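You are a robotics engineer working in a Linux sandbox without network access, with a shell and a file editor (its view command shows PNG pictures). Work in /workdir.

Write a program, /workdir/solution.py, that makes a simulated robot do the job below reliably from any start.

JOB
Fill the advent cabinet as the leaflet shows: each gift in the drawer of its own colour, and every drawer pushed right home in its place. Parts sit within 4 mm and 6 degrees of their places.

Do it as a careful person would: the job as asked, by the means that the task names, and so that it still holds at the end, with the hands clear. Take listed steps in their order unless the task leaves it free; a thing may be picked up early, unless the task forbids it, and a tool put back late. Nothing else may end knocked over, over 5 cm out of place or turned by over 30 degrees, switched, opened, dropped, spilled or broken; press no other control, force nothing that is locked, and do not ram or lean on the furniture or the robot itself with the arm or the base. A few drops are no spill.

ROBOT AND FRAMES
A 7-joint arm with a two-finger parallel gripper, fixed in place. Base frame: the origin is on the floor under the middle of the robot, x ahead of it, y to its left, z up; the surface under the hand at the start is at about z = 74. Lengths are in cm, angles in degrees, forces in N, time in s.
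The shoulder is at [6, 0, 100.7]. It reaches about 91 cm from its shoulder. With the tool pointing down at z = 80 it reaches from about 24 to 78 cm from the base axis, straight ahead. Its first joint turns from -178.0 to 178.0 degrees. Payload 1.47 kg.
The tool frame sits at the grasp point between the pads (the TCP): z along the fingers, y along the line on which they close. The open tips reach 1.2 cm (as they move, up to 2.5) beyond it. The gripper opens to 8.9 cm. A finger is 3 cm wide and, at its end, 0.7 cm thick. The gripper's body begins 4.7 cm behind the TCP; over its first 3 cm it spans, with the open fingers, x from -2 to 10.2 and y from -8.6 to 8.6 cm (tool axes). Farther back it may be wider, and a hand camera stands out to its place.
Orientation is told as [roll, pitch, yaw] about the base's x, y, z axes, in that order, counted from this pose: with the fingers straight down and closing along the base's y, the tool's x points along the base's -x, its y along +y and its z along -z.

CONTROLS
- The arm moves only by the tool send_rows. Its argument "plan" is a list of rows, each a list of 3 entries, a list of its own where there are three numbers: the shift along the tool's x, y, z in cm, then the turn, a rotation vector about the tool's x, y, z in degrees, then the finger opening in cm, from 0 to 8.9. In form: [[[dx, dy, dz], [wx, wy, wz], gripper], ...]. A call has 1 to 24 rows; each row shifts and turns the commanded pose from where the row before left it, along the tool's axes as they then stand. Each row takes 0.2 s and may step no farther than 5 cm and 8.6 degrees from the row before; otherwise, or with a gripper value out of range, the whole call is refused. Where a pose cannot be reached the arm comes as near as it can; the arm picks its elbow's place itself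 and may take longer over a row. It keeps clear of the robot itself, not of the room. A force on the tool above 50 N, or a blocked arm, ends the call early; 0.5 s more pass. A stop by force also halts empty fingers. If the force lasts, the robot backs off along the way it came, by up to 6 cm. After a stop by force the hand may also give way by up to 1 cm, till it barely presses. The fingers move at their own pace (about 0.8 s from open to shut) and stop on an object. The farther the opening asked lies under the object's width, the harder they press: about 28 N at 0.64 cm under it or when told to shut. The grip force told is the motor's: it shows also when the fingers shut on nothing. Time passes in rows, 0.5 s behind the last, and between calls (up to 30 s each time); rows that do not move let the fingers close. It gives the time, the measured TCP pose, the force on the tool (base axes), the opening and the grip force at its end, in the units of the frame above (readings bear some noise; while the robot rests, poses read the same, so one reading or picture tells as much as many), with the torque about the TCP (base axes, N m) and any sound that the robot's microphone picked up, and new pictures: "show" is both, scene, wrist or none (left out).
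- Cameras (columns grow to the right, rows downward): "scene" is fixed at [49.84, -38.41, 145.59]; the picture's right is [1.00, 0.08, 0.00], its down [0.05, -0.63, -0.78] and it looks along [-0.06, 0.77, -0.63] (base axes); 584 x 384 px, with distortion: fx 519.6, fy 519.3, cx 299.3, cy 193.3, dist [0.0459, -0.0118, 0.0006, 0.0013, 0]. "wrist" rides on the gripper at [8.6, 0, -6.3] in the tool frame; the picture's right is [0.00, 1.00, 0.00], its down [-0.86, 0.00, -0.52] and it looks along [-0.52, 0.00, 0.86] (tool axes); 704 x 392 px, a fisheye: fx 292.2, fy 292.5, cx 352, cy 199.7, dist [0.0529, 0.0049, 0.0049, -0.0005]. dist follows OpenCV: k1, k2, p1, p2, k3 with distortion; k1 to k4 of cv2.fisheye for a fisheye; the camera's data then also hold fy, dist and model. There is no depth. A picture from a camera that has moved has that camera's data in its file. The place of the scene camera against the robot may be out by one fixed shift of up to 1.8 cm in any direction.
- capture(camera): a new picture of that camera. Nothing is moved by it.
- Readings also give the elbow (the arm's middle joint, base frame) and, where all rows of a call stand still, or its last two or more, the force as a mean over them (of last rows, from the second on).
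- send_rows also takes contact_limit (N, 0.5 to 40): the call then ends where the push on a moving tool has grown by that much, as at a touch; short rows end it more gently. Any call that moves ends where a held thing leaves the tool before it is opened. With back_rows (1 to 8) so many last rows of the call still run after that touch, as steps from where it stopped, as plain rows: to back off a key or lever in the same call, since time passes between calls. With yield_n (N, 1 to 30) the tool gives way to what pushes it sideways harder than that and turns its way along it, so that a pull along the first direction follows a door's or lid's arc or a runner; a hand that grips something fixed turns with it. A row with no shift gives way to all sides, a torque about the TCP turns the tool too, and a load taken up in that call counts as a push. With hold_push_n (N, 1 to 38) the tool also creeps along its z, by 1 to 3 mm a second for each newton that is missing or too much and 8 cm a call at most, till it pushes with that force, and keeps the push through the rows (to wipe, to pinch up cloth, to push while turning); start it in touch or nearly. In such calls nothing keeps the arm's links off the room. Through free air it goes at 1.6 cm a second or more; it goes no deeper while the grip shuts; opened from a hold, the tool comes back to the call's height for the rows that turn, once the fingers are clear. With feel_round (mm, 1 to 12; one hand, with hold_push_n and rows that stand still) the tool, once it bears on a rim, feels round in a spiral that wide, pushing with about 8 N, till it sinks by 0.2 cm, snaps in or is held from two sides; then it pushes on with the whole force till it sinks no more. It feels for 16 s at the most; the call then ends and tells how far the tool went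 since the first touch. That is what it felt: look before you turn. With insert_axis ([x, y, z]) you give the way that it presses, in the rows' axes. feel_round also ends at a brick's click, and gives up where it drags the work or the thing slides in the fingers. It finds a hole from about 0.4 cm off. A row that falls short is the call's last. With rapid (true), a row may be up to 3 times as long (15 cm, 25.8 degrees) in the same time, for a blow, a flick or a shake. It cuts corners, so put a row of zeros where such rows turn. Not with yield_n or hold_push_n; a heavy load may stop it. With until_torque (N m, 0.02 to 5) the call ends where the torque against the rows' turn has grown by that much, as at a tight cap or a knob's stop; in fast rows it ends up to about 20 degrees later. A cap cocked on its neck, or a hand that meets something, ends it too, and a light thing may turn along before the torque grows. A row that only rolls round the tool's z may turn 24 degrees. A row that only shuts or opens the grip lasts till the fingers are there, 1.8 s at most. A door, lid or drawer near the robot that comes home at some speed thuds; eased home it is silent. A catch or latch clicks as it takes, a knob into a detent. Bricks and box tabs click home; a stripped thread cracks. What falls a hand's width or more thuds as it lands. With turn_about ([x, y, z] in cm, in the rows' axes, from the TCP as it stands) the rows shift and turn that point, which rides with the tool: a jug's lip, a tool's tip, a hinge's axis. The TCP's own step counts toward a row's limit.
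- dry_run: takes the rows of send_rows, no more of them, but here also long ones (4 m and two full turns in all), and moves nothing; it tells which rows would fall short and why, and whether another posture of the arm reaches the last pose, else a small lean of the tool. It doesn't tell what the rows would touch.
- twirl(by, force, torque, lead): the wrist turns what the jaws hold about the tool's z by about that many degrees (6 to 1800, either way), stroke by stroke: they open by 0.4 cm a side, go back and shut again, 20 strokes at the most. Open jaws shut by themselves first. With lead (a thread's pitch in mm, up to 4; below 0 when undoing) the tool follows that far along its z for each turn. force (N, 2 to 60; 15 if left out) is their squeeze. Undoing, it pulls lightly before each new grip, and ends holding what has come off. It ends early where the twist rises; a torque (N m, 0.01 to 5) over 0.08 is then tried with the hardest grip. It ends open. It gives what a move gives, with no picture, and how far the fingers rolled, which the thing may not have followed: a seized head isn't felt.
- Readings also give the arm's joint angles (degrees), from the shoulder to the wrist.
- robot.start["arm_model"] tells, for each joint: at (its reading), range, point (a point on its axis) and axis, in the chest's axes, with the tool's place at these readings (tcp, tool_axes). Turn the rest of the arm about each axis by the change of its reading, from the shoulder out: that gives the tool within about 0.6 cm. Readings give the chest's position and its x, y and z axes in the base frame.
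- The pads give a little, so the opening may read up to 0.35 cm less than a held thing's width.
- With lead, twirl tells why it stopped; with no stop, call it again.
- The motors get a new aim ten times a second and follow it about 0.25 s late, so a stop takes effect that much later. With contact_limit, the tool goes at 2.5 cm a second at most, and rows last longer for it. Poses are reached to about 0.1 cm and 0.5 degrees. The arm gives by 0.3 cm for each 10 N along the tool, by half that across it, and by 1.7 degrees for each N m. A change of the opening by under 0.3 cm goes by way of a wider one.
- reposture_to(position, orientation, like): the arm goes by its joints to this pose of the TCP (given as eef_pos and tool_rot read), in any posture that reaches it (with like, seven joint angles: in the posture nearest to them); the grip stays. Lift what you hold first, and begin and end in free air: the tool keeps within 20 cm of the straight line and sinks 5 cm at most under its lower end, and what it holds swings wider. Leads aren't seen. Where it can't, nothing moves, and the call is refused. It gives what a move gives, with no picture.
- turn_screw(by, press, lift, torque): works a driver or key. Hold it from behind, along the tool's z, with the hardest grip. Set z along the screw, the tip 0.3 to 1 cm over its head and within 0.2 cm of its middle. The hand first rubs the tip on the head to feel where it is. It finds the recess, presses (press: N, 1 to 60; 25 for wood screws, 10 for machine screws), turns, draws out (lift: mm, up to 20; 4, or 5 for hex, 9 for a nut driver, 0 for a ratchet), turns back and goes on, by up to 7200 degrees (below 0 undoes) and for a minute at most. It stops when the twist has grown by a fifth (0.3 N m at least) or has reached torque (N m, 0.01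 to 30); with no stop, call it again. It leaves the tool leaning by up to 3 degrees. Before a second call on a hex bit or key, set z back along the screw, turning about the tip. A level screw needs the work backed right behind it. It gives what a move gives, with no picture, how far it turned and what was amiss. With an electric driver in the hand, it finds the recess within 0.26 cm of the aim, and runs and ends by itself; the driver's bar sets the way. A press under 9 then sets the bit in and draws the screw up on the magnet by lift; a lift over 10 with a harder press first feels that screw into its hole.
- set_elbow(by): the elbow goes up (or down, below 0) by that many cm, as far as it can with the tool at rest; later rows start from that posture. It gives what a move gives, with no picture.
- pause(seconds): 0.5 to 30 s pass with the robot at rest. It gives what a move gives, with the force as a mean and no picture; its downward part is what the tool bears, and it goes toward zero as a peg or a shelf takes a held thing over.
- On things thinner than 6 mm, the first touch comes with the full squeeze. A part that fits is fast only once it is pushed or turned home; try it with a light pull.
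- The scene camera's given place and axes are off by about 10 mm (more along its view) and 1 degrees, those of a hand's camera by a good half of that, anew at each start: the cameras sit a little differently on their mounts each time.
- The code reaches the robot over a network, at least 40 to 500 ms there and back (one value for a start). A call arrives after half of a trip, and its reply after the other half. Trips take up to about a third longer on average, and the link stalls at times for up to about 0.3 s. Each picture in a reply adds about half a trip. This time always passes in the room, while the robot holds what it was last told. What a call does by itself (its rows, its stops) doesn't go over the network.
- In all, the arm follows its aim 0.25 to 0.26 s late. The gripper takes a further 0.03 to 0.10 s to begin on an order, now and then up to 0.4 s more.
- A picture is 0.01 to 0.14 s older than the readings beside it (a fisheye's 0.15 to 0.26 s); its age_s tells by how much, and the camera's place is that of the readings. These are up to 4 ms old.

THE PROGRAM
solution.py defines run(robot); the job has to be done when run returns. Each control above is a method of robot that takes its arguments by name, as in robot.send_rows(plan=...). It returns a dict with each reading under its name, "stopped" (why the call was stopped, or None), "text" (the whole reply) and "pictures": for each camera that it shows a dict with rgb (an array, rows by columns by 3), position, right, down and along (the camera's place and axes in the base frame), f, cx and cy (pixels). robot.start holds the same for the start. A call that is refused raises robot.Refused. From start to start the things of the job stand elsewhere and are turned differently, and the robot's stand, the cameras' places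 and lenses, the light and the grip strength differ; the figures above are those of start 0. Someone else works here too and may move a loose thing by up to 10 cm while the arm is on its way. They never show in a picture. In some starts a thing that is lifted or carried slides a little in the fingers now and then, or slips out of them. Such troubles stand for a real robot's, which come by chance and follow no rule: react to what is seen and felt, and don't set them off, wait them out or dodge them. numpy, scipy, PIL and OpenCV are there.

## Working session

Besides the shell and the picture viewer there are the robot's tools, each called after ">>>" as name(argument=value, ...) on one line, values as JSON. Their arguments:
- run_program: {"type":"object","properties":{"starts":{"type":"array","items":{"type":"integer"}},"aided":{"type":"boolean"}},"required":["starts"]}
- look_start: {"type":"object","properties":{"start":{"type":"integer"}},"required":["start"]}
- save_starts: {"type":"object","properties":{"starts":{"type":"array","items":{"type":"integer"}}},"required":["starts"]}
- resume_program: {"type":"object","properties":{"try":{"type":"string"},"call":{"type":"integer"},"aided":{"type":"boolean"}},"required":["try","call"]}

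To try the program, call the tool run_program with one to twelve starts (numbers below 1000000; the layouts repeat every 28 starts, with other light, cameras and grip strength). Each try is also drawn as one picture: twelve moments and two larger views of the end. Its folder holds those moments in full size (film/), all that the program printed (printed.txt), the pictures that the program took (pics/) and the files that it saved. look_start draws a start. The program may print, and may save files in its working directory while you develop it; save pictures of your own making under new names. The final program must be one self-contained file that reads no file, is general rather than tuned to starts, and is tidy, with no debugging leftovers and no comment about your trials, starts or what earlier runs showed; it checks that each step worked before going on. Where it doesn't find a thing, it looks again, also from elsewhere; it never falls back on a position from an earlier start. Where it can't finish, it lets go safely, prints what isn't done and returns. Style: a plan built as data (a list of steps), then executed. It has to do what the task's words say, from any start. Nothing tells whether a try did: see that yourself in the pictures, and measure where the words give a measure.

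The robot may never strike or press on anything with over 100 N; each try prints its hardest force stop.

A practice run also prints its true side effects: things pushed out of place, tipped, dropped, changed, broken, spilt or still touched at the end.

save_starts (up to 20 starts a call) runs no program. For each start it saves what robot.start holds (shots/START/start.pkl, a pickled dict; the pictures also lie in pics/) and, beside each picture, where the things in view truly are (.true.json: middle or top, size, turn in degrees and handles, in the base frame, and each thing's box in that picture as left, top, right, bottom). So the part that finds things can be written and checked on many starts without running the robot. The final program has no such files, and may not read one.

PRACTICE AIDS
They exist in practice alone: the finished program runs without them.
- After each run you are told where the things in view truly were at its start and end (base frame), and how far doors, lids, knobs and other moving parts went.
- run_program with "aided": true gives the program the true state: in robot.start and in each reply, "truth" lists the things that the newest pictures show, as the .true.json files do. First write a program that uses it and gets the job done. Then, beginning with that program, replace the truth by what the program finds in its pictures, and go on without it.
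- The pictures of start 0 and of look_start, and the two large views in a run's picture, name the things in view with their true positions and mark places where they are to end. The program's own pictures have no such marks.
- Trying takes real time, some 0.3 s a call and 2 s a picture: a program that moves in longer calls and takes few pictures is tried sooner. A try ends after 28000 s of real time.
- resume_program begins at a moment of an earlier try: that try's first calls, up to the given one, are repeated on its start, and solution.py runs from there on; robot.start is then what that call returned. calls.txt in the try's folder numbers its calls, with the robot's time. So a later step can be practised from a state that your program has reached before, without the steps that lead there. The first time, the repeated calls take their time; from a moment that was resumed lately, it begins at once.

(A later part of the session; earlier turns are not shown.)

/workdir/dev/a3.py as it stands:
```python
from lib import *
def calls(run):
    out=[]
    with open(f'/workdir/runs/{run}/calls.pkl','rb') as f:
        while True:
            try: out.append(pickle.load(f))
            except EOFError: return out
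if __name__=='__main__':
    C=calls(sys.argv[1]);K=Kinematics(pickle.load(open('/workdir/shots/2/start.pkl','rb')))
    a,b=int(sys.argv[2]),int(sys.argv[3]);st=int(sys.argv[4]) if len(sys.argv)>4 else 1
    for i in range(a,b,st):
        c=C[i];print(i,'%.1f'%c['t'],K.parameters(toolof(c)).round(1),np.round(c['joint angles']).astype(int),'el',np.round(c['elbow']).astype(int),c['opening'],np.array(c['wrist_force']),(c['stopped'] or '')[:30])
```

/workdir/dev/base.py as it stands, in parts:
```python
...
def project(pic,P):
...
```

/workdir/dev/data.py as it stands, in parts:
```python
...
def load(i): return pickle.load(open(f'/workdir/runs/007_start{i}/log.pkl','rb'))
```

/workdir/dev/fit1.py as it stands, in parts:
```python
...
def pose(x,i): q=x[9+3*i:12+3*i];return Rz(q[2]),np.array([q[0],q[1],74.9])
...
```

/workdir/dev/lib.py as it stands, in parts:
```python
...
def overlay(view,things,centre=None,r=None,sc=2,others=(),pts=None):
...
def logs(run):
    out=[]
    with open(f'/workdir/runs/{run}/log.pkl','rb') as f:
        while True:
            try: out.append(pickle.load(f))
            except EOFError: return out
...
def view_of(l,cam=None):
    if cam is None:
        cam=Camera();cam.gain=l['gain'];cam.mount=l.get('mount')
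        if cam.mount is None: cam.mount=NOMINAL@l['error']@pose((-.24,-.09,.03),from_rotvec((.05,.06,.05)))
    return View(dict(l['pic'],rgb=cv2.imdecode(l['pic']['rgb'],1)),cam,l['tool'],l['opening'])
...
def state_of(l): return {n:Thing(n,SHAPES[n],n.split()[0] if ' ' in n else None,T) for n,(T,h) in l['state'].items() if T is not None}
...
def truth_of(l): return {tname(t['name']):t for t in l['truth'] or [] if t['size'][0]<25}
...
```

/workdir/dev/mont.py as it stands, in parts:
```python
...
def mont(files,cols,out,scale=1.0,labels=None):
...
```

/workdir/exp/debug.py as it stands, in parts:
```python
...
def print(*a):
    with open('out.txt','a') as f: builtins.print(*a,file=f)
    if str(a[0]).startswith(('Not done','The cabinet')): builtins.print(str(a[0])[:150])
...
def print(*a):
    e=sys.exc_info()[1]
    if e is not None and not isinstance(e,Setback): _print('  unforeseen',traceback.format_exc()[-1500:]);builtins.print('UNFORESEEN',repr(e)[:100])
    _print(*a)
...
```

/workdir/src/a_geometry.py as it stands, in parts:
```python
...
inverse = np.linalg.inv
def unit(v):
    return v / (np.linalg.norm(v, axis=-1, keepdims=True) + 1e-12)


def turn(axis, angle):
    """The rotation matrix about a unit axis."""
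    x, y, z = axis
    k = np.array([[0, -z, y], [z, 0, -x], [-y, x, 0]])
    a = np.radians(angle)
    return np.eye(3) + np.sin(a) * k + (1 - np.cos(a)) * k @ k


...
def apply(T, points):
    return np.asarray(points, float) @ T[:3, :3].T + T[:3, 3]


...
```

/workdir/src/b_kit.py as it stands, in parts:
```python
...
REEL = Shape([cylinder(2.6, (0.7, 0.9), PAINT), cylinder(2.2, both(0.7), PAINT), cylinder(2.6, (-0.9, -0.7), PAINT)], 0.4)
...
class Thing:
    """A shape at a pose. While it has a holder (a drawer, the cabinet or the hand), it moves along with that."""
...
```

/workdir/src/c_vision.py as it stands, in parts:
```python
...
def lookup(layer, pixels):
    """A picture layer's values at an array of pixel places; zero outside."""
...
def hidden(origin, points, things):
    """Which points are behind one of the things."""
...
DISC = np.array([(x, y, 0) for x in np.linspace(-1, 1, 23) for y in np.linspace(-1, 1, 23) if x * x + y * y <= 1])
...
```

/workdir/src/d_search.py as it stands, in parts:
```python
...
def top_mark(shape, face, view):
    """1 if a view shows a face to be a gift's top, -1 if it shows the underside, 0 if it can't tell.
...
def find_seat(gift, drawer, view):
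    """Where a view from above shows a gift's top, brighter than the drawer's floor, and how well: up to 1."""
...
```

>>> run_program(starts=[114,147,124,125,126,127,128,129,130,131,132,133], aided=true)

```text
start 114: the program ran to its end; ended at 1176 s after 589 calls; force stops 0; side effects: none; picture: runs/032_start114/film.png
truly, at the start (base frame, cm): advent cabinet middle [40.6, 50.5, 83.5], turned -45.0 degrees; red drawer middle [24.5, 59.1, 76.7], turned -45.0 degrees; red ribbon reel middle [21.1, 41.4, 75.8], turned 29.0 degrees; green drawer middle [38.7, 25.9, 76.7], turned 127.0 degrees; green ink cube middle [51.3, 52.2, 74.9], turned -145.0 degrees; yellow drawer middle [61.1, 25.7, 76.5], turned 91.0 degrees; yellow glitter pot middle [30.3, 44.5, 75.9], turned 72.0 degrees; blue drawer middle [7.5, 55.9, 76.7], turned 80.0 degrees; blue tiny parcel middle [35.1, 32.5, 75.8], turned -160.0 degrees; pink drawer middle [44.1, 17.9, 76.7], turned 179.0 degrees; pink ink cube middle [15.0, 39.1, 75.3], turned 46.0 degrees; teal drawer middle [18.3, 65.3, 76.7], turned -45.0 degrees; teal glitter pot middle [15.5, 71.1, 75.0], turned 5.0 degrees; orange drawer middle [18.2, 49.1, 76.7], turned 56.0 degrees; orange tiny parcel middle [39.7, 34.6, 75.8], turned 50.0 degrees; purple drawer middle [54.1, 35.7, 76.7], turned 134.0 degrees
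truly, at the end (base frame, cm): advent cabinet middle [39.1, 49.4, 83.5], turned -45.0 degrees; red drawer middle [32.2, 53.8, 84.5], turned -45.0 degrees; green drawer middle [35.9, 50.1, 84.5], turned -45.0 degrees; yellow drawer middle [39.7, 46.3, 84.5], turned -45.0 degrees; blue drawer middle [43.4, 42.5, 84.5], turned -45.0 degrees; pink drawer middle [32.2, 53.8, 80.3], turned -45.0 degrees; teal drawer middle [36.0, 50.0, 80.3], turned -45.0 degrees; orange drawer middle [39.7, 46.3, 80.3], turned -45.0 degrees; purple drawer middle [43.4, 42.5, 80.3], turned -45.0 degrees; black project board middle [33.6, 43.5, 74.4], turned -45.0 degrees
The cabinet is filled.

start 147: the program ran to its end; ended at 1238 s after 534 calls; force stops 0; side effects: none; picture: runs/032_start147/film.png
truly, at the start (base frame, cm): advent cabinet middle [39.1, 47.8, 83.3], turned 49.0 degrees; red drawer middle [14.7, 53.9, 76.7], turned 103.0 degrees; red ribbon reel middle [46.5, 21.7, 75.8], turned -164.0 degrees; green drawer middle [31.6, 22.9, 76.7], turned -1.0 degrees; green ink cube middle [21.7, 44.9, 75.8], turned -103.0 degrees; yellow drawer middle [55.7, 29.2, 76.7], turned -154.0 degrees; yellow glitter pot middle [29.2, 64.3, 75.0], turned 125.0 degrees; blue drawer middle [-4.3, 60.0, 75.8], turned 36.0 degrees; blue tiny parcel middle [19.1, 25.3, 74.9], turned 74.0 degrees; pink drawer middle [42.0, 13.1, 76.7], turned -51.0 degrees; pink ink cube middle [18.4, 41.2, 75.8], turned -41.0 degrees; teal drawer middle [11.5, 75.7, 75.8], turned 87.0 degrees; teal glitter pot middle [34.3, 60.0, 75.0], turned -135.0 degrees; orange drawer middle [7.4, 44.5, 76.7], turned 127.0 degrees; orange tiny parcel middle [34.2, 31.7, 75.8], turned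 -63.0 degrees; purple drawer middle [46.4, 36.2, 76.7], turned -87.0 degrees
truly, at the end (base frame, cm): advent cabinet middle [35.6, 45.5, 83.5], turned -46.0 degrees; red drawer middle [28.8, 50.0, 84.5], turned -46.0 degrees; green drawer middle [32.5, 46.2, 84.5], turned -46.0 degrees; yellow drawer middle [36.3, 42.4, 84.5], turned -46.0 degrees; blue drawer middle [39.9, 38.6, 84.5], turned -46.0 degrees; pink drawer middle [28.8, 50.0, 80.3], turned -46.0 degrees; teal drawer middle [32.5, 46.2, 80.3], turned -46.0 degrees; orange drawer middle [36.3, 42.4, 80.3], turned -46.0 degrees; purple drawer middle [40.0, 38.6, 80.3], turned -46.0 degrees; black project board middle [30.1, 40.0, 74.4], turned -45.0 degrees
The cabinet is filled.

start 124: the program ran to its end; ended at 1184 s after 584 calls; force stops 0; side effects: none; picture: runs/032_start124/film.png
truly, at the start (base frame, cm): advent cabinet middle [61.8, 22.2, 83.5], turned -45.0 degrees; red drawer middle [44.1, 30.3, 76.7], turned 173.0 degrees; red ribbon reel middle [40.0, 15.6, 75.8], turned -68.0 degrees; green drawer middle [57.5, -7.7, 76.7], turned -9.0 degrees; green ink cube middle [81.8, -3.8, 75.3], turned 67.0 degrees; yellow drawer middle [72.0, 3.0, 76.7], turned 149.0 degrees; yellow glitter pot middle [44.4, 54.8, 75.0], turned -59.0 degrees; blue drawer middle [29.6, 21.6, 76.7], turned -73.0 degrees; blue tiny parcel middle [49.6, 8.0, 75.8], turned -1.0 degrees; pink drawer middle [66.5, -12.7, 76.7], turned 50.0 degrees; pink ink cube middle [56.4, 2.6, 75.8], turned -42.0 degrees; teal drawer middle [39.5, 37.0, 76.7], turned -45.0 degrees; teal glitter pot middle [39.9, 49.9, 75.0], turned 44.0 degrees; orange drawer middle [49.4, 18.9, 76.7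], turned 93.0 degrees; orange tiny parcel middle [33.0, 12.9, 75.2], turned -144.0 degrees; purple drawer middle [63.0, 7.3, 76.7], turned -123.0 degrees
truly, at the end (base frame, cm): advent cabinet middle [60.6, 20.9, 83.5], turned -45.0 degrees; red drawer middle [53.7, 25.4, 84.5], turned -45.0 degrees; green drawer middle [57.5, 21.6, 84.5], turned -45.0 degrees; yellow drawer middle [61.2, 17.8, 84.5], turned -45.0 degrees; blue drawer middle [65.0, 14.1, 84.5], turned -45.0 degrees; pink drawer middle [53.7, 25.3, 80.3], turned -45.0 degrees; teal drawer middle [57.5, 21.6, 80.3], turned -45.0 degrees; orange drawer middle [61.3, 17.8, 80.3], turned -45.0 degrees; purple drawer middle [65.0, 14.1, 80.3], turned -45.0 degrees; black project board middle [54.8, 15.2, 74.4], turned -45.0 degrees
The cabinet is filled.

start 125: the program ran to its end; ended at 1211 s after 524 calls; force stops 0; side effects: none; picture: runs/032_start125/film.png
truly, at the start (base frame, cm): advent cabinet middle [69.5, 22.0, 83.5], turned -90.0 degrees; red drawer middle [64.1, 39.5, 76.7], turned -90.0 degrees; red ribbon reel middle [42.1, 42.7, 75.3], turned 87.0 degrees; green drawer middle [43.0, 9.3, 76.4], turned -108.0 degrees; green ink cube middle [72.6, 36.6, 75.8], turned 71.0 degrees; yellow drawer middle [66.5, -5.0, 76.7], turned -3.0 degrees; yellow glitter pot middle [43.3, 48.9, 75.4], turned -154.0 degrees; blue drawer middle [58.2, 60.9, 75.8], turned -73.0 degrees; blue tiny parcel middle [56.0, 9.8, 75.8], turned -53.0 degrees; pink drawer middle [54.7, -4.1, 76.7], turned -134.0 degrees; pink ink cube middle [59.9, 25.3, 75.8], turned 47.0 degrees; teal drawer middle [65.6, 48.2, 76.7], turned -36.0 degrees; teal glitter pot middle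 [69.2, 5.2, 75.9], turned -93.0 degrees; orange drawer middle [51.4, 41.7, 76.7], turned 17.0 degrees; orange tiny parcel middle [58.9, 19.6, 75.8], turned 53.0 degrees; purple drawer middle [61.6, 11.1, 76.7], turned 179.0 degrees
truly, at the end (base frame, cm): advent cabinet middle [69.9, 18.8, 83.5], turned -90.0 degrees; red drawer middle [68.2, 26.8, 84.5], turned -90.0 degrees; green drawer middle [68.2, 21.4, 84.5], turned -90.0 degrees; yellow drawer middle [68.1, 16.1, 84.5], turned -90.0 degrees; blue drawer middle [68.1, 10.8, 84.5], turned -90.0 degrees; pink drawer middle [68.2, 26.8, 80.3], turned -90.0 degrees; teal drawer middle [68.2, 21.4, 80.3], turned -90.0 degrees; orange drawer middle [68.2, 16.0, 80.3], turned -90.0 degrees; purple drawer middle [68.1, 10.7, 80.3], turned -90.0 degrees; black project board middle [59.5, 22.0, 74.4], turned -90.0 degrees
The cabinet is filled.

start 126: the program ran to its end; ended at 1189 s after 532 calls; force stops 0; side effects: none; picture: runs/032_start126/film.png
truly, at the start (base frame, cm): advent cabinet middle [37.1, 54.1, 83.5], turned -45.0 degrees; red drawer middle [21.1, 55.5, 76.7], turned -126.0 degrees; red ribbon reel middle [5.7, 48.0, 74.9], turned -148.0 degrees; green drawer middle [39.4, 30.4, 76.7], turned -41.0 degrees; green ink cube middle [50.3, 46.0, 75.8], turned -168.0 degrees; yellow drawer middle [52.1, 29.2, 76.7], turned 48.0 degrees; yellow glitter pot middle [30.7, 22.8, 75.0], turned -34.0 degrees; blue drawer middle [3.1, 57.5, 76.7], turned 107.0 degrees; blue tiny parcel middle [42.1, 38.9, 75.8], turned 25.0 degrees; pink drawer middle [40.8, 14.3, 76.6], turned 120.0 degrees; pink ink cube middle [23.8, 35.4, 75.8], turned 31.0 degrees; teal drawer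 middle [7.0, 69.6, 76.4], turned -63.0 degrees; teal glitter pot middle [29.8, 47.3, 75.9], turned -20.0 degrees; orange drawer middle [10.5, 43.3, 76.4], turned 135.0 degrees; orange tiny parcel middle [23.5, 47.7, 75.8], turned 32.0 degrees; purple drawer middle [47.7, 36.6, 76.7], turned 135.0 degrees
truly, at the end (base frame, cm): advent cabinet middle [37.1, 54.1, 83.5], turned -45.0 degrees; red drawer middle [30.2, 58.6, 84.5], turned -45.0 degrees; green drawer middle [34.0, 54.8, 84.5], turned -45.0 degrees; yellow drawer middle [37.8, 51.0, 84.5], turned -45.0 degrees; blue drawer middle [41.5, 47.2, 84.5], turned -45.0 degrees; pink drawer middle [30.2, 58.6, 80.3], turned -45.0 degrees; teal drawer middle [34.0, 54.8, 80.3], turned -45.0 degrees; orange drawer middle [37.8, 51.0, 80.3], turned -45.0 degrees; purple drawer middle [41.6, 47.2, 80.3], turned -45.0 degrees; black project board middle [30.1, 47.0, 74.4], turned -45.0 degrees
The cabinet is filled.

start 127: the program ran to its end; ended at 1105 s after 545 calls; force stops 0; side effects: none; picture: runs/032_start127/film.png
truly, at the start (base frame, cm): advent cabinet middle [40.6, 57.6, 83.5], turned -45.0 degrees; red drawer middle [21.4, 63.1, 76.7], turned 43.0 degrees; red ribbon reel middle [60.1, 43.3, 75.8], turned 6.0 degrees; green drawer middle [40.0, 32.2, 76.7], turned -45.0 degrees; green ink cube middle [27.2, 31.6, 74.9], turned -126.0 degrees; yellow drawer middle [56.0, 29.4, 76.7], turned 11.0 degrees; yellow glitter pot middle [40.9, 45.5, 75.9], turned -133.0 degrees; blue drawer middle [11.1, 58.4, 76.7], turned 114.0 degrees; blue tiny parcel middle [35.4, 35.4, 75.8], turned -167.0 degrees; pink drawer middle [43.3, 21.0, 76.7], turned 146.0 degrees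; pink ink cube middle [35.4, 51.7, 75.8], turned 70.0 degrees; teal drawer middle [14.4, 77.1, 76.4], turned -122.0 degrees; teal glitter pot middle [9.4, 49.0, 75.0], turned -41.0 degrees; orange drawer middle [24.3, 53.4, 76.7], turned -61.0 degrees; orange tiny parcel middle [30.1, 48.7, 75.8], turned -31.0 degrees; purple drawer middle [48.2, 36.5, 76.7], turned 38.0 degrees
truly, at the end (base frame, cm): advent cabinet middle [49.7, 49.4, 83.5], turned -45.0 degrees; red drawer middle [42.8, 53.8, 84.5], turned -45.0 degrees; green drawer middle [46.5, 50.0, 84.5], turned -45.0 degrees; yellow drawer middle [50.3, 46.2, 84.5], turned -45.0 degrees; blue drawer middle [54.0, 42.5, 84.5], turned -45.0 degrees; pink drawer middle [42.8, 53.9, 80.3], turned -45.0 degrees; teal drawer middle [46.6, 50.0, 80.3], turned -45.0 degrees; orange drawer middle [50.3, 46.3, 80.3], turned -45.0 degrees; purple drawer middle [54.1, 42.5, 80.3], turned -45.0 degrees; black project board middle [33.6, 50.6, 74.4], turned -45.0 degrees; advent cabinet leaflet middle [77.9, 48.2, 87.3], turned -51.0 degrees
The cabinet is filled.

start 128: the program ran to its end; ended at 1366 s after 619 calls; force stops 0; side effects: none; picture: runs/032_start128/film.png
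truly, at the start (base frame, cm): advent cabinet middle [28.7, 68.6, 83.0], turned 153.0 degrees; red drawer middle [9.1, 69.4, 76.7], turned 32.0 degrees; red ribbon reel middle [5.5, 41.4, 74.9], turned 179.0 degrees; green drawer middle [25.1, 33.6, 76.7], turned 97.0 degrees; green ink cube middle [-5.3, 50.2, 74.9], turned -148.0 degrees; yellow drawer middle [39.4, 34.4, 76.7], turned -118.0 degrees; yellow glitter pot middle [24.4, 44.1, 75.9], turned 87.0 degrees; blue drawer middle [-7.7, 61.4, 76.7], turned -36.0 degrees; blue tiny parcel middle [27.6, 52.7, 75.8], turned 67.0 degrees; pink drawer middle [32.0, 26.1, 76.7], turned -45.0 degrees; pink ink cube middle [52.7, 35.4, 74.9], turned 117.0 degrees; teal drawer middle [1.6, 78.3, 76.5], turned -23.0 degrees; teal glitter pot middle [11.5, 43.1, 75.9], turned -78.0 degrees; orange drawer middle [11.8, 55.8, 76.7], turned 47.0 degrees; orange tiny parcel middle [-2.5, 57.3, 75.8], turned -43.0 degrees; purple drawer middle [33.1, 41.2, 76.7], turned -22.0 degrees
truly, at the end (base frame, cm): advent cabinet middle [29.2, 51.9, 83.5], turned -45.0 degrees; red drawer middle [22.2, 56.3, 84.5], turned -45.0 degrees; green drawer middle [26.1, 52.6, 84.5], turned -45.0 degrees; yellow drawer middle [29.8, 48.8, 84.5], turned -45.0 degrees; blue drawer middle [33.6, 45.1, 84.5], turned -45.0 degrees; pink drawer middle [22.3, 56.3, 80.3], turned -45.0 degrees; teal drawer middle [26.1, 52.5, 80.3], turned -45.0 degrees; orange drawer middle [29.8, 48.8, 80.3], turned -45.0 degrees; purple drawer middle [33.7, 45.0, 80.3], turned -45.0 degrees; black project board middle [19.4, 50.6, 74.4], turned -45.0 degrees
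The cabinet is filled.

start 129: the program ran to its end; ended at 1553 s after 678 calls; force stops 0; side effects: none; picture: runs/032_start129/film.png
truly, at the start (base frame, cm): advent cabinet middle [40.6, 57.6, 83.5], turned -45.0 degrees; red drawer middle [19.5, 61.6, 76.7], turned -38.0 degrees; red ribbon reel middle [24.0, 54.2, 75.8], turned -178.0 degrees; green drawer middle [42.8, 32.8, 76.7], turned 153.0 degrees; green ink cube middle [36.8, 47.0, 75.8], turned 18.0 degrees; yellow drawer middle [55.4, 35.3, 76.7], turned -45.0 degrees; blue drawer middle [9.7, 67.8, 76.7], turned 176.0 degrees; blue tiny parcel middle [29.2, 44.3, 75.8], turned -140.0 degrees; pink drawer middle [49.8, 24.8, 76.7], turned -46.0 degrees; teal drawer middle [20.6, 75.5, 76.7], turned 154.0 degrees; teal glitter pot middle [15.5, 43.3, 75.2], turned -41.0 degrees; orange drawer middle [10.5, 53.5, 76.7], turned -30.0 degrees; orange tiny parcel middle [34.0, 51.5, 75.8], turned -138.0 degrees; purple drawer middle [48.8, 40.6, 76.7], turned -134.0 degrees; purple ribbon reel middle [24.0, 69.9, 75.8], turned -67.0 degrees
truly, at the end (base frame, cm): advent cabinet middle [30.4, 68.6, 83.5], turned -45.0 degrees; red drawer middle [23.5, 73.1, 84.5], turned -45.0 degrees; green drawer middle [27.3, 69.3, 84.5], turned -45.0 degrees; yellow drawer middle [31.1, 65.4, 84.5], turned -45.0 degrees; blue drawer middle [34.8, 61.7, 84.5], turned -46.0 degrees; pink drawer middle [23.6, 73.0, 80.3], turned -45.0 degrees; teal drawer middle [27.3, 69.3, 80.3], turned -45.0 degrees; orange drawer middle [31.0, 65.5, 80.3], turned -45.0 degrees; purple drawer middle [34.8, 61.7, 80.3], turned -45.0 degrees; black project board middle [33.6, 50.6, 74.4],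 turned -45.0 degrees
The cabinet is filled.

start 130: the program ran to its end; ended at 1248 s after 569 calls; force stops 0; side effects: none; picture: runs/032_start130/film.png
truly, at the start (base frame, cm): advent cabinet middle [26.5, 57.6, 83.5], turned -45.0 degrees; red drawer middle [16.2, 55.6, 76.7], turned 55.0 degrees; red ribbon reel middle [11.5, 63.5, 75.8], turned -100.0 degrees; green drawer middle [22.0, 29.5, 76.7], turned 155.0 degrees; green ink cube middle [24.9, 48.6, 75.8], turned 121.0 degrees; yellow drawer middle [41.3, 32.4, 76.7], turned -140.0 degrees; yellow glitter pot middle [16.3, 71.4, 75.9], turned -77.0 degrees; blue drawer middle [-8.2, 63.3, 76.7], turned 116.0 degrees; blue tiny parcel middle [11.4, 32.7, 74.9], turned -103.0 degrees; pink drawer middle [29.9, 23.7, 76.7], turned -148.0 degrees; pink ink cube middle [37.6, 66.6, 74.9], turned -98.0 degrees; teal drawer middle [2.5, 66.2, 76.7], turned 133.0 degrees; teal glitter pot middle [16.1, 41.0, 75.9], turned -143.0 degrees; orange drawer middle [-5.0, 51.9, 76.4], turned 32.0 degrees; orange tiny parcel middle [36.9, 18.4, 74.9], turned 27.0 degrees; purple drawer middle [33.6, 40.1, 76.7], turned 97.0 degrees
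truly, at the end (base frame, cm): advent cabinet middle [26.5, 57.6, 83.5], turned -45.0 degrees; red drawer middle [19.6, 62.1, 84.5], turned -45.0 degrees; green drawer middle [23.4, 58.3, 84.5], turned -45.0 degrees; yellow drawer middle [27.2, 54.5, 84.5], turned -45.0 degrees; blue drawer middle [30.9, 50.7, 84.5], turned -45.0 degrees; pink drawer middle [19.6, 62.1, 80.3], turned -45.0 degrees; teal drawer middle [23.4, 58.3, 80.3], turned -45.0 degrees; orange drawer middle [27.2, 54.5, 80.3], turned -45.0 degrees; purple drawer middle [31.0, 50.7, 80.3], turned -45.0 degrees; black project board middle [19.5, 50.6, 74.4], turned -45.0 degrees
The cabinet is filled.

start 131: the program ran to its end; ended at 1362 s after 597 calls; force stops 0; side effects: none; picture: runs/032_start131/film.png
truly, at the start (base frame, cm): advent cabinet middle [33.6, 50.5, 83.5], turned -45.0 degrees; red drawer middle [7.2, 59.9, 76.7], turned 48.0 degrees; red ribbon reel middle [30.8, 39.7, 75.8], turned 16.0 degrees; green drawer middle [35.4, 28.2, 76.7], turned -134.0 degrees; green ink cube middle [17.2, 30.3, 75.4], turned 44.0 degrees; yellow drawer middle [48.3, 28.2, 76.7], turned -45.0 degrees; yellow glitter pot middle [24.8, 20.1, 75.0], turned 37.0 degrees; blue drawer middle [-4.2, 59.7, 76.3], turned 125.0 degrees; blue tiny parcel middle [23.2, 67.2, 75.8], turned 14.0 degrees; pink drawer middle [35.2, 12.9, 76.7], turned -48.0 degrees; pink ink cube middle [21.6, 23.3, 74.9], turned 51.0 degrees; teal drawer middle [9.1, 69.8, 76.8], turned 39.0 degrees; teal glitter pot middle [15.2, 36.0, 75.9], turned -140.0 degrees; orange drawer middle [3.5, 43.6, 76.5], turned -86.0 degrees; orange tiny parcel middle [24.1, 33.0, 75.8], turned 9.0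 degrees; purple drawer middle [40.7, 34.5, 76.7], turned 146.0 degrees
truly, at the end (base frame, cm): advent cabinet middle [33.6, 50.6, 83.5], turned -45.0 degrees; red drawer middle [26.7, 55.0, 84.5], turned -45.0 degrees; green drawer middle [30.5, 51.2, 84.5], turned -45.0 degrees; yellow drawer middle [34.3, 47.4, 84.5], turned -45.0 degrees; blue drawer middle [38.1, 43.7, 84.5], turned -45.0 degrees; pink drawer middle [26.7, 55.0, 80.3], turned -45.0 degrees; teal drawer middle [30.4, 51.3, 80.3], turned -45.0 degrees; orange drawer middle [34.3, 47.4, 80.3], turned -45.0 degrees; purple drawer middle [38.1, 43.7, 80.3], turned -45.0 degrees; black project board middle [26.5, 43.5, 74.4], turned -45.0 degrees
The cabinet is filled.

start 132: the program ran to its end; ended at 1373 s after 666 calls; force stops 0; side effects: none; picture: runs/032_start132/film.png
truly, at the start (base frame, cm): advent cabinet middle [51.0, 51.7, 83.1], turned 74.0 degrees; red drawer middle [27.9, 51.6, 76.7], turned -167.0 degrees; red ribbon reel middle [31.5, 38.2, 75.8], turned 55.0 degrees; green drawer middle [43.6, 21.6, 76.7], turned -45.0 degrees; green ink cube middle [61.5, 13.7, 74.9], turned -52.0 degrees; yellow drawer middle [58.9, 24.7, 76.7], turned -45.0 degrees; yellow glitter pot middle [39.5, 28.8, 75.9], turned 135.0 degrees; blue drawer middle [12.4, 56.3, 76.7], turned -13.0 degrees; blue tiny parcel middle [43.7, 32.4, 75.8], turned -52.0 degrees; pink drawer middle [51.2, 18.1, 76.7], turned 56.0 degrees; pink ink cube middle [57.1, 35.8, 75.8], turned 85.0 degrees; teal drawer middle [19.8, 72.9, 75.8], turned 140.0 degrees; teal glitter pot middle [34.9, 21.2, 75.9], turned 58.0 degrees; orange drawer middle [21.4, 43.1, 76.7], turned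 52.0 degrees; orange tiny parcel middle [37.3, 58.2, 75.8], turned -48.0 degrees; purple drawer middle [52.8, 30.8, 76.7], turned -45.0 degrees
truly, at the end (base frame, cm): advent cabinet middle [44.5, 47.4, 83.5], turned -45.0 degrees; red drawer middle [37.6, 51.9, 84.5], turned -45.0 degrees; green drawer middle [41.4, 48.1, 84.5], turned -45.0 degrees; yellow drawer middle [45.1, 44.3, 84.5], turned -45.0 degrees; blue drawer middle [48.9, 40.6, 84.5], turned -45.0 degrees; pink drawer middle [37.5, 52.0, 80.3], turned -45.0 degrees; teal drawer middle [41.3, 48.1, 80.3], turned -45.0 degrees; orange drawer middle [45.1, 44.3, 80.3], turned -45.0 degrees; purple drawer middle [48.9, 40.5, 80.3], turned -45.0 degrees; black project board middle [37.1, 40.0, 74.4], turned -45.0 degrees
The cabinet is filled.

start 133: the program ran to its end; ended at 1009 s after 491 calls; force stops 0; side effects: none; picture: runs/032_start133/film.png
truly, at the start (base frame, cm): advent cabinet middle [33.0, 54.4, 83.5], turned 0.0 degrees; red drawer middle [10.5, 50.0, 76.7], turned 81.0 degrees; red ribbon reel middle [40.0, 44.5, 75.8], turned -1.0 degrees; green drawer middle [50.6, 32.5, 76.7], turned -17.0 degrees; green ink cube middle [25.6, 38.8, 75.8], turned 39.0 degrees; yellow drawer middle [59.4, 42.9, 76.7], turned 25.0 degrees; yellow glitter pot middle [3.1, 52.1, 75.9], turned -10.0 degrees; blue drawer middle [4.7, 30.0, 76.7], turned -41.0 degrees; blue tiny parcel middle [32.9, 43.3, 75.8], turned 54.0 degrees; pink drawer middle [60.0, 29.4, 76.7], turned 44.0 degrees; pink ink cube middle [23.6, 46.5, 75.8], turned 69.0 degrees; teal drawer middle [-1.0, 42.4, 76.0], turned 76.0 degrees; orange drawer middle [22.8, 30.7, 76.7], turned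 170.0 degrees; orange tiny parcel middle [68.2, 35.1, 74.9], turned 150.0 degrees; purple drawer middle [50.5, 49.1, 76.7], turned 0.0 degrees; purple ribbon reel middle [49.1, 58.8, 75.8], turned 69.0 degrees
truly, at the end (base frame, cm): advent cabinet middle [15.0, 54.9, 83.5], turned 0.0 degrees; red drawer middle [7.0, 53.2, 84.5], turned 0.0 degrees; green drawer middle [12.3, 53.2, 84.5], turned 0.0 degrees; yellow drawer middle [17.7, 53.1, 84.5], turned 0.0 degrees; blue drawer middle [23.1, 53.1, 84.5], turned 0.0 degrees; pink drawer middle [7.0, 53.2, 80.3], turned 0.0 degrees; teal drawer middle [12.3, 53.2, 80.3], turned 0.0 degrees; orange drawer middle [17.6, 53.1, 80.3], turned 0.0 degrees; purple drawer middle [23.0, 53.1, 80.3], turned 0.0 degrees; black project board middle [33.0, 44.5, 74.4], turned 0.0 degrees
The cabinet is filled.
```

```bash
cd /workdir/dev; cat fin.py | head -40; cat sb.py | head -20; ls ../runs | tail -14
```

```text
"""true gift-in-drawer offsets at the last call that lists both, after the drawer went in"""
from a3 import *
A=[]
for d in sorted(glob.glob(f'/workdir/runs/{sys.argv[1]}_start*'),key=lambda d:int(d.split('start')[1])):
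    run=d.split('/')[-1];C=calls(run);out=[]
    for c,s,*_ in LEAFLET_STEPS:
        last=None
        for i,r in enumerate(C):
            t=truth_of(r)
            if c+' gift' in t and c+' drawer' in t:
                dr=true_thing(t[c+' drawer']);g=t[c+' gift'];p=apply(inverse(dr.pose),g['centre'])
                last=(p,wrap(g['yaw']-t[c+' drawer']['yaw']),g.get('tilt'),r['by'])
        if last is None: out.append(c+' ?');continue
        p,y,tl,by=last;per={CUBE:90,PARCEL:180}.get(s);y=0 if per is None else (y+per/2)%per-per/2
        home=dr.place[2]>79;A.append((*p,y,home))
        if np.hypot(*p[:2])>.27 or abs(y)>4 or tl or not home: out.append('%s %s yaw %.0f tilt %s %s'%(c,p,y,tl,'' if home else 'NOT IN'))
    print(run,'; '.join(out))
A=np.array(A);print('mean',A.mean(0),'sd',A.std(0),'max',np.abs(A).max(0))
import sys,re,glob
from collections import Counter
for d in sorted(glob.glob(f'/workdir/runs/{sys.argv[1]}_start*'),key=lambda d:int(d.split('start')[1])):
    L=open(d+('/out.txt' if glob.glob(d+'/out.txt') else '/printed.txt')).read().split('\n');out=[];pic=0
    for l in L:
        m=re.match(r'    \[(\d+) c(\d+)\]',l)
        if m: pic=m[1]
        elif re.match(r'  [a-z]',l):
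            l=l.strip().replace('the ','')
            if out and out[-1][1]==l: out[-1][2]+=1
            else: out.append([pic,l,1])
    print(d.split('/')[-1],'OK' if any('is filled' in l for l in L) else '--','; '.join(f'{p}:{l}'+(f' x{n}' if n>1 else '') for p,l,n in out)[:900])
030_start114
030_start119
032_start114
032_start124
032_start125
032_start126
032_start127
032_start128
032_start129
032_start130
032_start131
032_start132
032_start133
032_start147
```

```bash
cd /workdir/dev; OMP_NUM_THREADS=1 timeout 300 python fin.py 032; python sb.py 032
```

```text
032_start114 purple ?
032_start124 purple ?
032_start125 green [-0.2 -0.2 -0.5] yaw 0 tilt 0 ; purple [ 0.1  0.3 -0.5] yaw 0 tilt 0 
032_start126 green [-0.14  0.23 -0.5 ] yaw 0 tilt 0 ; purple ?
032_start127 purple ?
032_start128 yellow [-0.28 -0.05 -0.4 ] yaw 0 tilt 0 ; purple ?
032_start129 
032_start130 green [-0.07  0.3  -0.5 ] yaw 0 tilt 0 ; purple ?
032_start131 purple ?
032_start132 green [-0.28  0.09 -0.5 ] yaw -1 tilt 0 ; purple ?
032_start133 
032_start147 green [-0.16  0.23 -0.5 ] yaw 1 tilt 0 ; purple ?
mean [-0.02  0.02 -0.47 -0.01  1.  ] sd [0.1  0.11 0.04 0.75 0.  ] max [0.28 0.3  0.5  3.   1.  ]
032_start114 OK 9:pink gift is no longer where it was; 84:orange drawer has slid in fingers
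032_start124 OK 7:fingers didn't close squarely on purple drawer; 35:yellow drawer can't be gripped as it lies
032_start125 OK 
032_start126 OK 20:green gift slipped out of fingers; 66:teal drawer slipped out of fingers; 76:orange drawer touched down too early
032_start127 OK 62:teal drawer can't be gripped as it lies
032_start128 OK 12:red drawer touched down too early; 72:orange drawer touched down too early; 84:purple gift slipped out of fingers x2
032_start129 OK 11:red gift can't be gripped as it lies; 53:pink gift can't be gripped as it lies; 71:teal gift doesn't stand in its drawer
032_start130 OK 24:green gift has slid in its drawer
032_start131 OK 51:pink gift can't be gripped as it lies; 65:fingers didn't close squarely on teal gift
032_start132 OK 24:green gift has slid in its drawer; 32:green drawer slipped out of fingers; 39:green gift has slid in its drawer; 58:blue gift can't be gripped as it lies; 63:blue gift slipped out of fingers x2; 82:pink gift has slid in its drawer; 110:purple gift can't be gripped as it lies; 117:purple gift doesn't stand in its drawer
032_start133 OK 
032_start147 OK 37:arm was stopped on its way
```

```bash
cd /workdir/runs; grep -n -B7 -A6 "arm was stopped" 032_start147/out.txt | cut -c1-220; echo; grep -n -B12 -A22 "doesn't stand" 032_start129/out.txt | cut -c1-170; echo;  grep -n -B10 -A16 "doesn't stand" 032_start132/out.txt | cut -c1-170
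```

```text
70-slide the yellow drawer into its cell
71-    [36 c214] seat yellow gift [-0.1   0.19] 0 sc 0.90
72-    [36 c218] picked yellow drawer op 4.8 of 4.80 [ 58.  33.  80. -30.   3. -97.]
73-    [37 c219] load yellow drawer 0.10 0.0 [2.32 0.03 2.87]
74-    [37 c222] t526  [('out of reach', "row 15 (row 15: the arm would meet the robot's body; short by 0.3 cm and 0.0 deg")] F [ 0.3 -1.   0.1] q [ 175.   28. -101.  156.   74.   12.  -35.] travel
75-    [37 c223] t529  [('out of reach', "row 10 (row 10: the arm would meet the robot's body; short by 0.5 cm and 2.0 deg")] F [ 0.2 -0.2 -0.1] q [169.  30. -95. 158.  69.   9. -20.] travel
76-    [37 c224] t530  [('out of reach', "row 1 (row 1: the arm would meet the robot's body; short by 1.5 cm and 0.0 degre")] F [0.6 0.1 0.3] q [169.  30. -95. 158.  69.   9. -20.] straighten
77:  the arm was stopped on its way
78-    [38 c225] load yellow drawer 0.01 0.0 [2.31 0.02 2.88]
79-    [38 c227] t539 row 12: touch  F [ 0.5  0.2 -0.1] q  feel_down
80-    [38 c229] set down [48.86 25.72 76.7 ]
81-    [38 c230] reposture
82-slide the yellow drawer into its cell
83-    [40 c236] seat yellow gift [-0.04  0.22] 0 sc 0.94

144-    [67 c427] cab [-0.03  0.02] -0.15 sup 0.83
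145-    [67 c427] home pink drawer True -0.06 0.82
146-put the teal gift into its drawer
147-    [67 c430] reposture
148-    [68 c431] find teal gift [15.51 43.22 75.26] tilt 90 [0.91 0.06 0.01 1.  ]
149-    [68 c435] picked teal gift op 2.43 of 2.52 [ 43.  79.  79. -24. -38. -32.]
150-    [68 c437] t1014 row 12: touch  F [0.9 0.6 1.3] q  feel_down
151-    [68 c439] set down [17.07 48.91 76.18]
152-    [69 c445] picked teal gift op 2.45 of 2.52 [51. 77. 81. -0. -0.  4.]
153-    [70 c447] load teal gift 0.03 0.0 [-0.17  0.04  2.85]
154-centre the teal gift
155-    [71 c455] seat teal gift [-0.88 -1.22] 0 sc 0.30
156:  the teal gift doesn't stand in its drawer
157-    [72 c458] NOT FOUND teal gift 1
158-put the teal gift into its drawer
159-    [73 c461] NOT FOUND teal gift 1
160-    [73 c461] seat teal gift [-0.88 -1.25] 0 sc 0.36
161-    [74 c464] NOT FOUND teal gift 1
162-    [75 c466] NOT FOUND teal gift 2
163-    [75 c466] NOT FOUND teal gift 1
164-    [76 c468] NOT FOUND teal gift 3
165-    [76 c468] NOT FOUND teal gift 1
166-    [77 c470] NOT FOUND teal gift 4
167-    [77 c470] NOT FOUND teal gift 1
168-    [78 c472] NOT FOUND teal gift 5
169-    [78 c472] NOT FOUND teal gift 1
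170-    [79 c474] NOT FOUND teal gift 6
171-    [79 c474] NOT FOUND teal gift 1
172-    [80 c476] NOT FOUND teal gift 7
173-    [80 c476] NOT FOUND teal gift 1
174-    [81 c478] NOT FOUND teal gift 8
175-    [81 c478] NOT FOUND teal gift 1
176-    [81 c480] reposture
177-    [82 c481] NOT FOUND teal gift 9
178-    [82 c481] NOT FOUND teal gift 1

243-    [113 c605] set down [32.25 38.78 75.8 ]
244-    [114 c611] picked purple gift op 2.58 of 2.63 [ 47.  56.  80.  -0.  -0. -82.]
245-    [115 c613] find purple drawer [43.41 26.24 76.7 ] tilt 0 [ 0.69 -0.17  0.05  1.  ]
246-    [115 c613] load purple gift 0.03 0.0 [-0.07 -0.01  2.65]
247-centre the purple gift
248-    [116 c621] find purple drawer [43.47 26.3  76.7 ] tilt 0 [0.65 0.34 0.   1.  ]
249-    [116 c621] seat purple gift [0.13 0.36] 0 sc 0.98
250-    [116 c624] t1295 row 10: touch  F [-0.8  0.4  0.9] q  feel_down
251-    [117 c629] find purple drawer [43.47 26.29 76.7 ] tilt 0 [0.64 0.35 0.   1.  ]
252-    [117 c629] seat purple gift [0.01 0.  ] 0 sc 0.97
253:  the purple gift doesn't stand in its drawer
254-    [118 c632] NOT FOUND purple gift 1
255-put the purple gift into its drawer
256-    [119 c635] NOT FOUND purple gift 1
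257-    [119 c635] find purple drawer [43.49 26.27 76.7 ] tilt 0 [0.64 0.32 0.   1.  ]
258-    [119 c635] seat purple gift [0.01 0.  ] 0 sc 0.98
259-centre the purple gift
260-    [120 c636] find purple drawer [43.48 26.26 76.7 ] tilt 0 [0.65 0.31 0.   1.  ]
261-    [120 c636] seat purple gift [0.01 0.  ] 0 sc 0.98
262-slide the purple drawer into its cell
263-    [121 c637] find purple drawer [43.48 26.26 76.7 ] tilt 0 [0.64 0.3  0.   1.  ]
264-    [121 c637] seat purple gift [0.01 0.  ] 0 sc 0.98
265-    [121 c642] picked purple drawer op 4.79 of 4.80 [ 43.  32.  80.  21. -22.  44.]
266-    [122 c643] load purple drawer 0.07 0.0 [2.32 0.07 2.97]
267-    [123 c645] cab [ 0.03 -0.01] 0.05 sup 0.84
268-    [123 c645] load purple drawer 0.00 0.0 [2.33 0.07 2.97]
269-    [123 c645] seat purple gift [-0.08 -0.06] 0 sc 0.89
```

```bash
cd /workdir/dev; cat mont.py; cat > /tmp/q1.py <<'EOF'
import sys; sys.path.insert(0,'/workdir/dev')
from lib import *
ims=[]
for run,name,idx in (('032_start129','teal gift',[68,69,70,71]),('032_start132','purple gift',[114,116,117,119])):
    L=logs(run)
    for i in idx:
        l=L[i];t=truth_of(l).get(name);v=view_of(l);st=l['state'][name][0]
        print(run,i,l['tag'],t and (t['centre'],t.get('tilt'),t['yaw']))
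        c=t['centre'] if t else st[:3,3] if st is not None else l['state'][name.split()[0]+' drawer'][0][:3,3]
        ims.append(overlay(v,[],c,45,4))
        if 'purple' in name and i>114:
            D=state_of(l)['purple drawer'];g=Thing('g',REEL,'purple');T,sc=find_seat(g,D,v);print('   mark',top_mark(REEL,D.pose@T@pose(Z*REEL.high[2]),v))
cv2.imwrite('/tmp/v.png',np.vstack([np.hstack(ims[:4]),np.hstack(ims[4:])]))
EOF
OMP_NUM_THREADS=1 python /tmp/q1.py; grep -n "def top_mark" -A42 ../src/d_search.py
```

```text
import cv2,numpy as np,sys
def mont(files,cols,out,scale=1.0,labels=None):
    ims=[cv2.imread(f) if isinstance(f,str) else f for f in files]
    h=max(i.shape[0] for i in ims);w=max(i.shape[1] for i in ims)
    rows=(len(ims)+cols-1)//cols
    M=np.zeros((rows*h,cols*w,3),np.uint8)
    for k,i in enumerate(ims):
        i=i.copy()
        if labels: cv2.putText(i,str(labels[k]),(5,20),0,0.7,(0,0,255),2)
        M[k//cols*h:k//cols*h+i.shape[0],k%cols*w:k%cols*w+i.shape[1]]=i
    if scale!=1: M=cv2.resize(M,None,fx=scale,fy=scale,interpolation=cv2.INTER_AREA if scale<1 else cv2.INTER_CUBIC)
    cv2.imwrite(out,M)
032_start129 68 reach_for>inspect>look ([15.5, 43.3, 75.2], 91, -41.0)
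032_start129 69 reach_for>inspect>look ([17.2, 49.3, 75.9], 0, -63.0)
032_start129 70 reach_for>inspect>look ([29.8, 40.3, 84.5], 1, -134.0)
032_start129 71 reach_for>inspect>look ([30.7, 39.4, 76.5], 91, -144.0)
032_start132 114 reach_for>inspect>look None
032_start132 116 reach_for>inspect>look None
   mark 1
032_start132 117 reach_for>inspect>look None
   mark -1
032_start132 119 reach_for>inspect>look None
   mark 1
187:def top_mark(shape, face, view):
188-    """1 if a view shows a face to be a gift's top, -1 if it shows the underside, 0 if it can't tell.
189-
190-    A reel has a white dot on its top and a pot a white base; on a parcel's underside the ribbon is patchy.
191-    """
192-    def sample(layer, points):
193-        return lookup(np.ascontiguousarray(layer), view.project(apply(face, points)))
194-
195-    sight = apply(inverse(face), view.eye)
196-    if shape is CUBE or np.linalg.norm(sight) > 25 or unit(sight)[2] < (0.4 if shape is REEL else 0.8):
197-        return 0
198-    if shape is POT:
199-        return 1 if np.median(sample(view.hsv[..., 1], 0.6 * DISC)) > 0.2 else -1
200-    if shape is REEL:
201-        ring = np.array([turn(Z, a) @ X for a in range(0, 360, 30)])
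202-        dot, flange = (sample(view.rgb, 0.3 * DISC[::7, None] + r * ring).mean(1).min(1) + 0.03 for r in (0.15, 0.7))
203-        return 1 if (dot / flange).max() > 1.3 else -1
204-    arm = np.dstack(np.meshgrid(np.linspace(-0.3, 0.3, 13), np.linspace(0.3, 0.8, 8), 0))
205-    ribbon = sample(view.hsv[..., 1], [arm @ turn(Z, a) for a in range(0, 360, 90)]).min(2)
206-    paper = np.median(sample(view.hsv[..., 1], list(itertools.product(both(0.65), both(0.65), [0]))))
207-    return -1 if np.percentile(ribbon, 90) - ribbon.min() > 0.16 * (paper - ribbon.min() + 0.05) else 0
208-
209-
210-def orient_gift(gift, views, others, known):
211-    """Of a reel's or a parcel's two poses with the same silhouette, the one that has its top right."""
212-    def score(T):
213-        face = T @ pose(Z * gift.shape.high[2])
214-        corners = apply(face, 0.8 * np.array([X, Y, -X, -Y]))
215-        marks = [top_mark(gift.shape, face, view) for view in views
216-                 if lookup(view.clear, view.project(corners)).min() > 0.9 and not hidden(view.eye, corners, others).any()]
217-        return sum(marks) + 0.05 * T[2, 2] + (0 if known is None else 0.1 * T[:3, 2] @ known[:3, 2])
218-
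219-    return max((gift.pose, gift.pose @ pose(R=turn(X, 180))), key=score)
220-
221-
222-def find_seat(gift, drawer, view):
223-    """Where a view from above shows a gift's top, brighter than the drawer's floor, and how well: up to 1."""
224-    shape, top = gift.shape, gift.shape.solids[0]
225-    rim = np.array([edge for edge in top.edges(0.3) if edge[0, 2] > top.corners[:, 2].max() - 0.01])
226-    inward = -(rim[:, 2] + rim[:, 3]) * (1, 1, 0)
227-    bevel = {REEL: 0.0, CUBE: 0.17}.get(shape, 0.12)
228-    rings = rim[:, 0] + np.multiply.outer(bevel + np.array([-0.08, 0.12, 0.32]), inward)
229-    sides = np.array([inward @ side > 0.6 for side in (X, Y, -X, -Y)]).T
```

View /tmp/v.png

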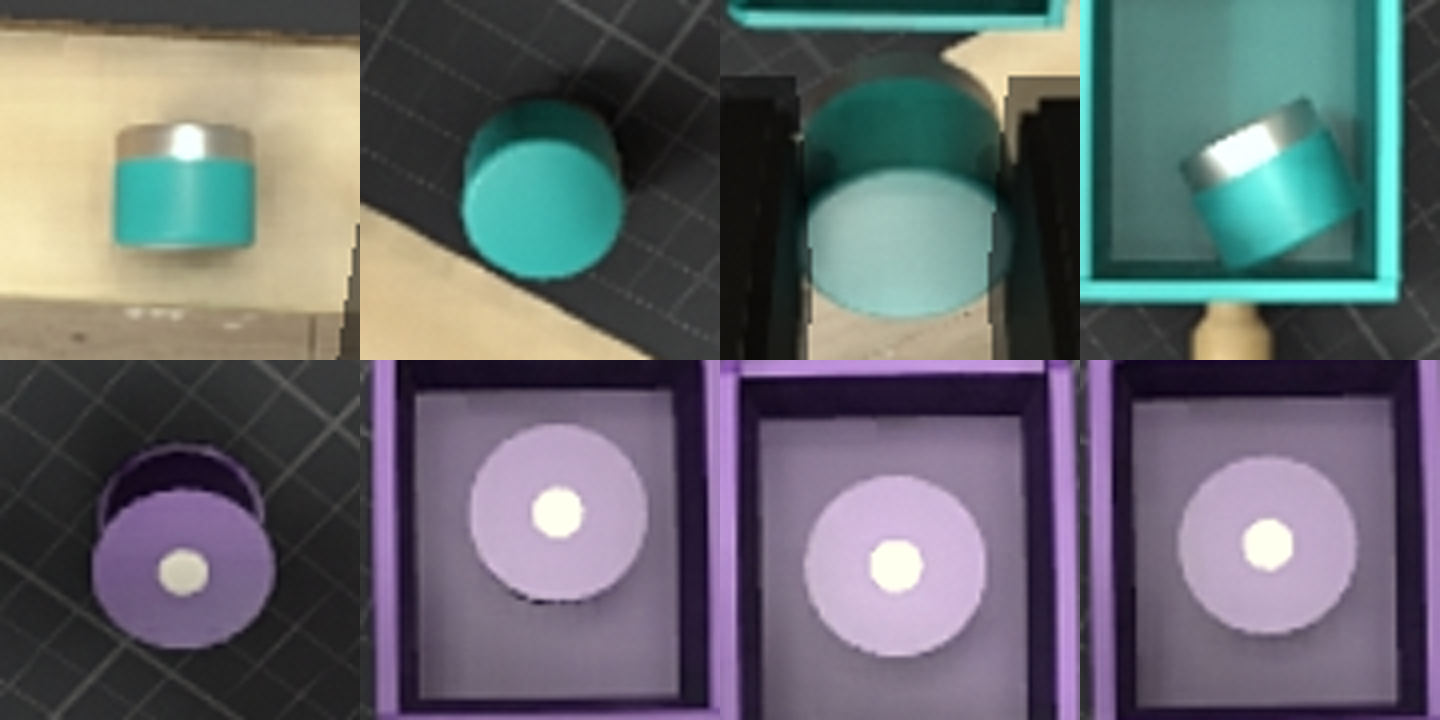

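```bash
cd /workdir/dev; ls -d ../runs/*/log.pkl | wc -l; cat > q2.py <<'EOF'
from lib import *
ring = np.array([turn(Z, a) @ X for a in range(0, 360, 30)])
out=[]
for f in sorted(glob.glob('/workdir/runs/0[23]*/log.pkl')):
    run=f.split('/')[-2]
    try: L=logs(run)
    except Exception: continue
    for i,l in enumerate(L[:-1]):
        if not isinstance(l,dict) or 'state' not in l: break
        for name in ('red gift','purple gift'):
            T,h=L[i+1]['state'][name];T0,h0=l['state'][name]
            if T0 is None or h0=='arm': continue
            if T is None or h=='arm' or np.linalg.norm(T[:3,3]-T0[:3,3])>1: T=T0
            if np.linalg.norm(T[:3,3]-l['tool'][:3,3])>14 or T[2,3]>78: continue
            v=view_of(l);t=truth_of(l).get(name)
            if t and np.linalg.norm(t['centre']-T[:3,3])>.5: continue
            others=[o for n,o in state_of(l).items() if n!=name]
            for flip in (0,180):
                face=T@pose(R=turn(X,flip))@pose(Z*REEL.high[2]);sight=apply(inverse(face),v.eye)
                corners = apply(face, 0.8 * np.array([X, Y, -X, -Y]))
                if np.linalg.norm(sight)>25 or unit(sight)[2]<.4 or lookup(v.clear,v.project(corners)).min()<.9 or hidden(v.eye,corners,others).any(): continue
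                s=lambda layer,p:lookup(np.ascontiguousarray(layer),v.project(apply(face,p)))
                dot,fl=(s(v.rgb,0.3*DISC[::7,None]+r*ring).mean(1)+.03 for r in (.15,.7))
                a=(dot.min(1)/fl.min(1)).max();b=(dot[:,1]/fl[:,1]).max()
                out.append((run,i,name,flip,t and t.get('tilt'),h0,a,b,overlay(v,[],face[:3,3],28,2)))
pickle.dump(out,open('/tmp/q2.pkl','wb'))
A=np.array([o[6:8] for o in out]);print(len(A))
for k in (0,1): print(np.histogram(A[:,k],[0,1.05,1.1,1.15,1.2,1.25,1.3,1.35,1.4,1.5,1.7,2,99])[0])
EOF
OMP_NUM_THREADS=1 timeout 550 python q2.py
```

```text
95
542
[ 15   1   1   1   2   4   5   8  15 115 131 244]
[ 15   2   0   1   2   3   4   5  14  68 157 271]
```

```bash
cd /workdir/dev; cat > /tmp/q3.py <<'EOF'
import pickle,sys,numpy as np;sys.path.insert(0,'/workdir/dev')
from mont import mont
import cv2
O=sorted(pickle.load(open('/tmp/q2.pkl','rb')),key=lambda o:o[6])[:48]
ims=[]
for o in O:
    im=o[8].copy();cv2.putText(im,'%.2f %.2f'%o[6:8],(2,12),0,.45,(0,255,0),1);cv2.putText(im,str(o[4]),(2,108),0,.45,(0,255,0),1);ims.append(im)
mont(ims,12,'/tmp/v.png')
EOF
python /tmp/q3.py
```

```text
(no output)
```

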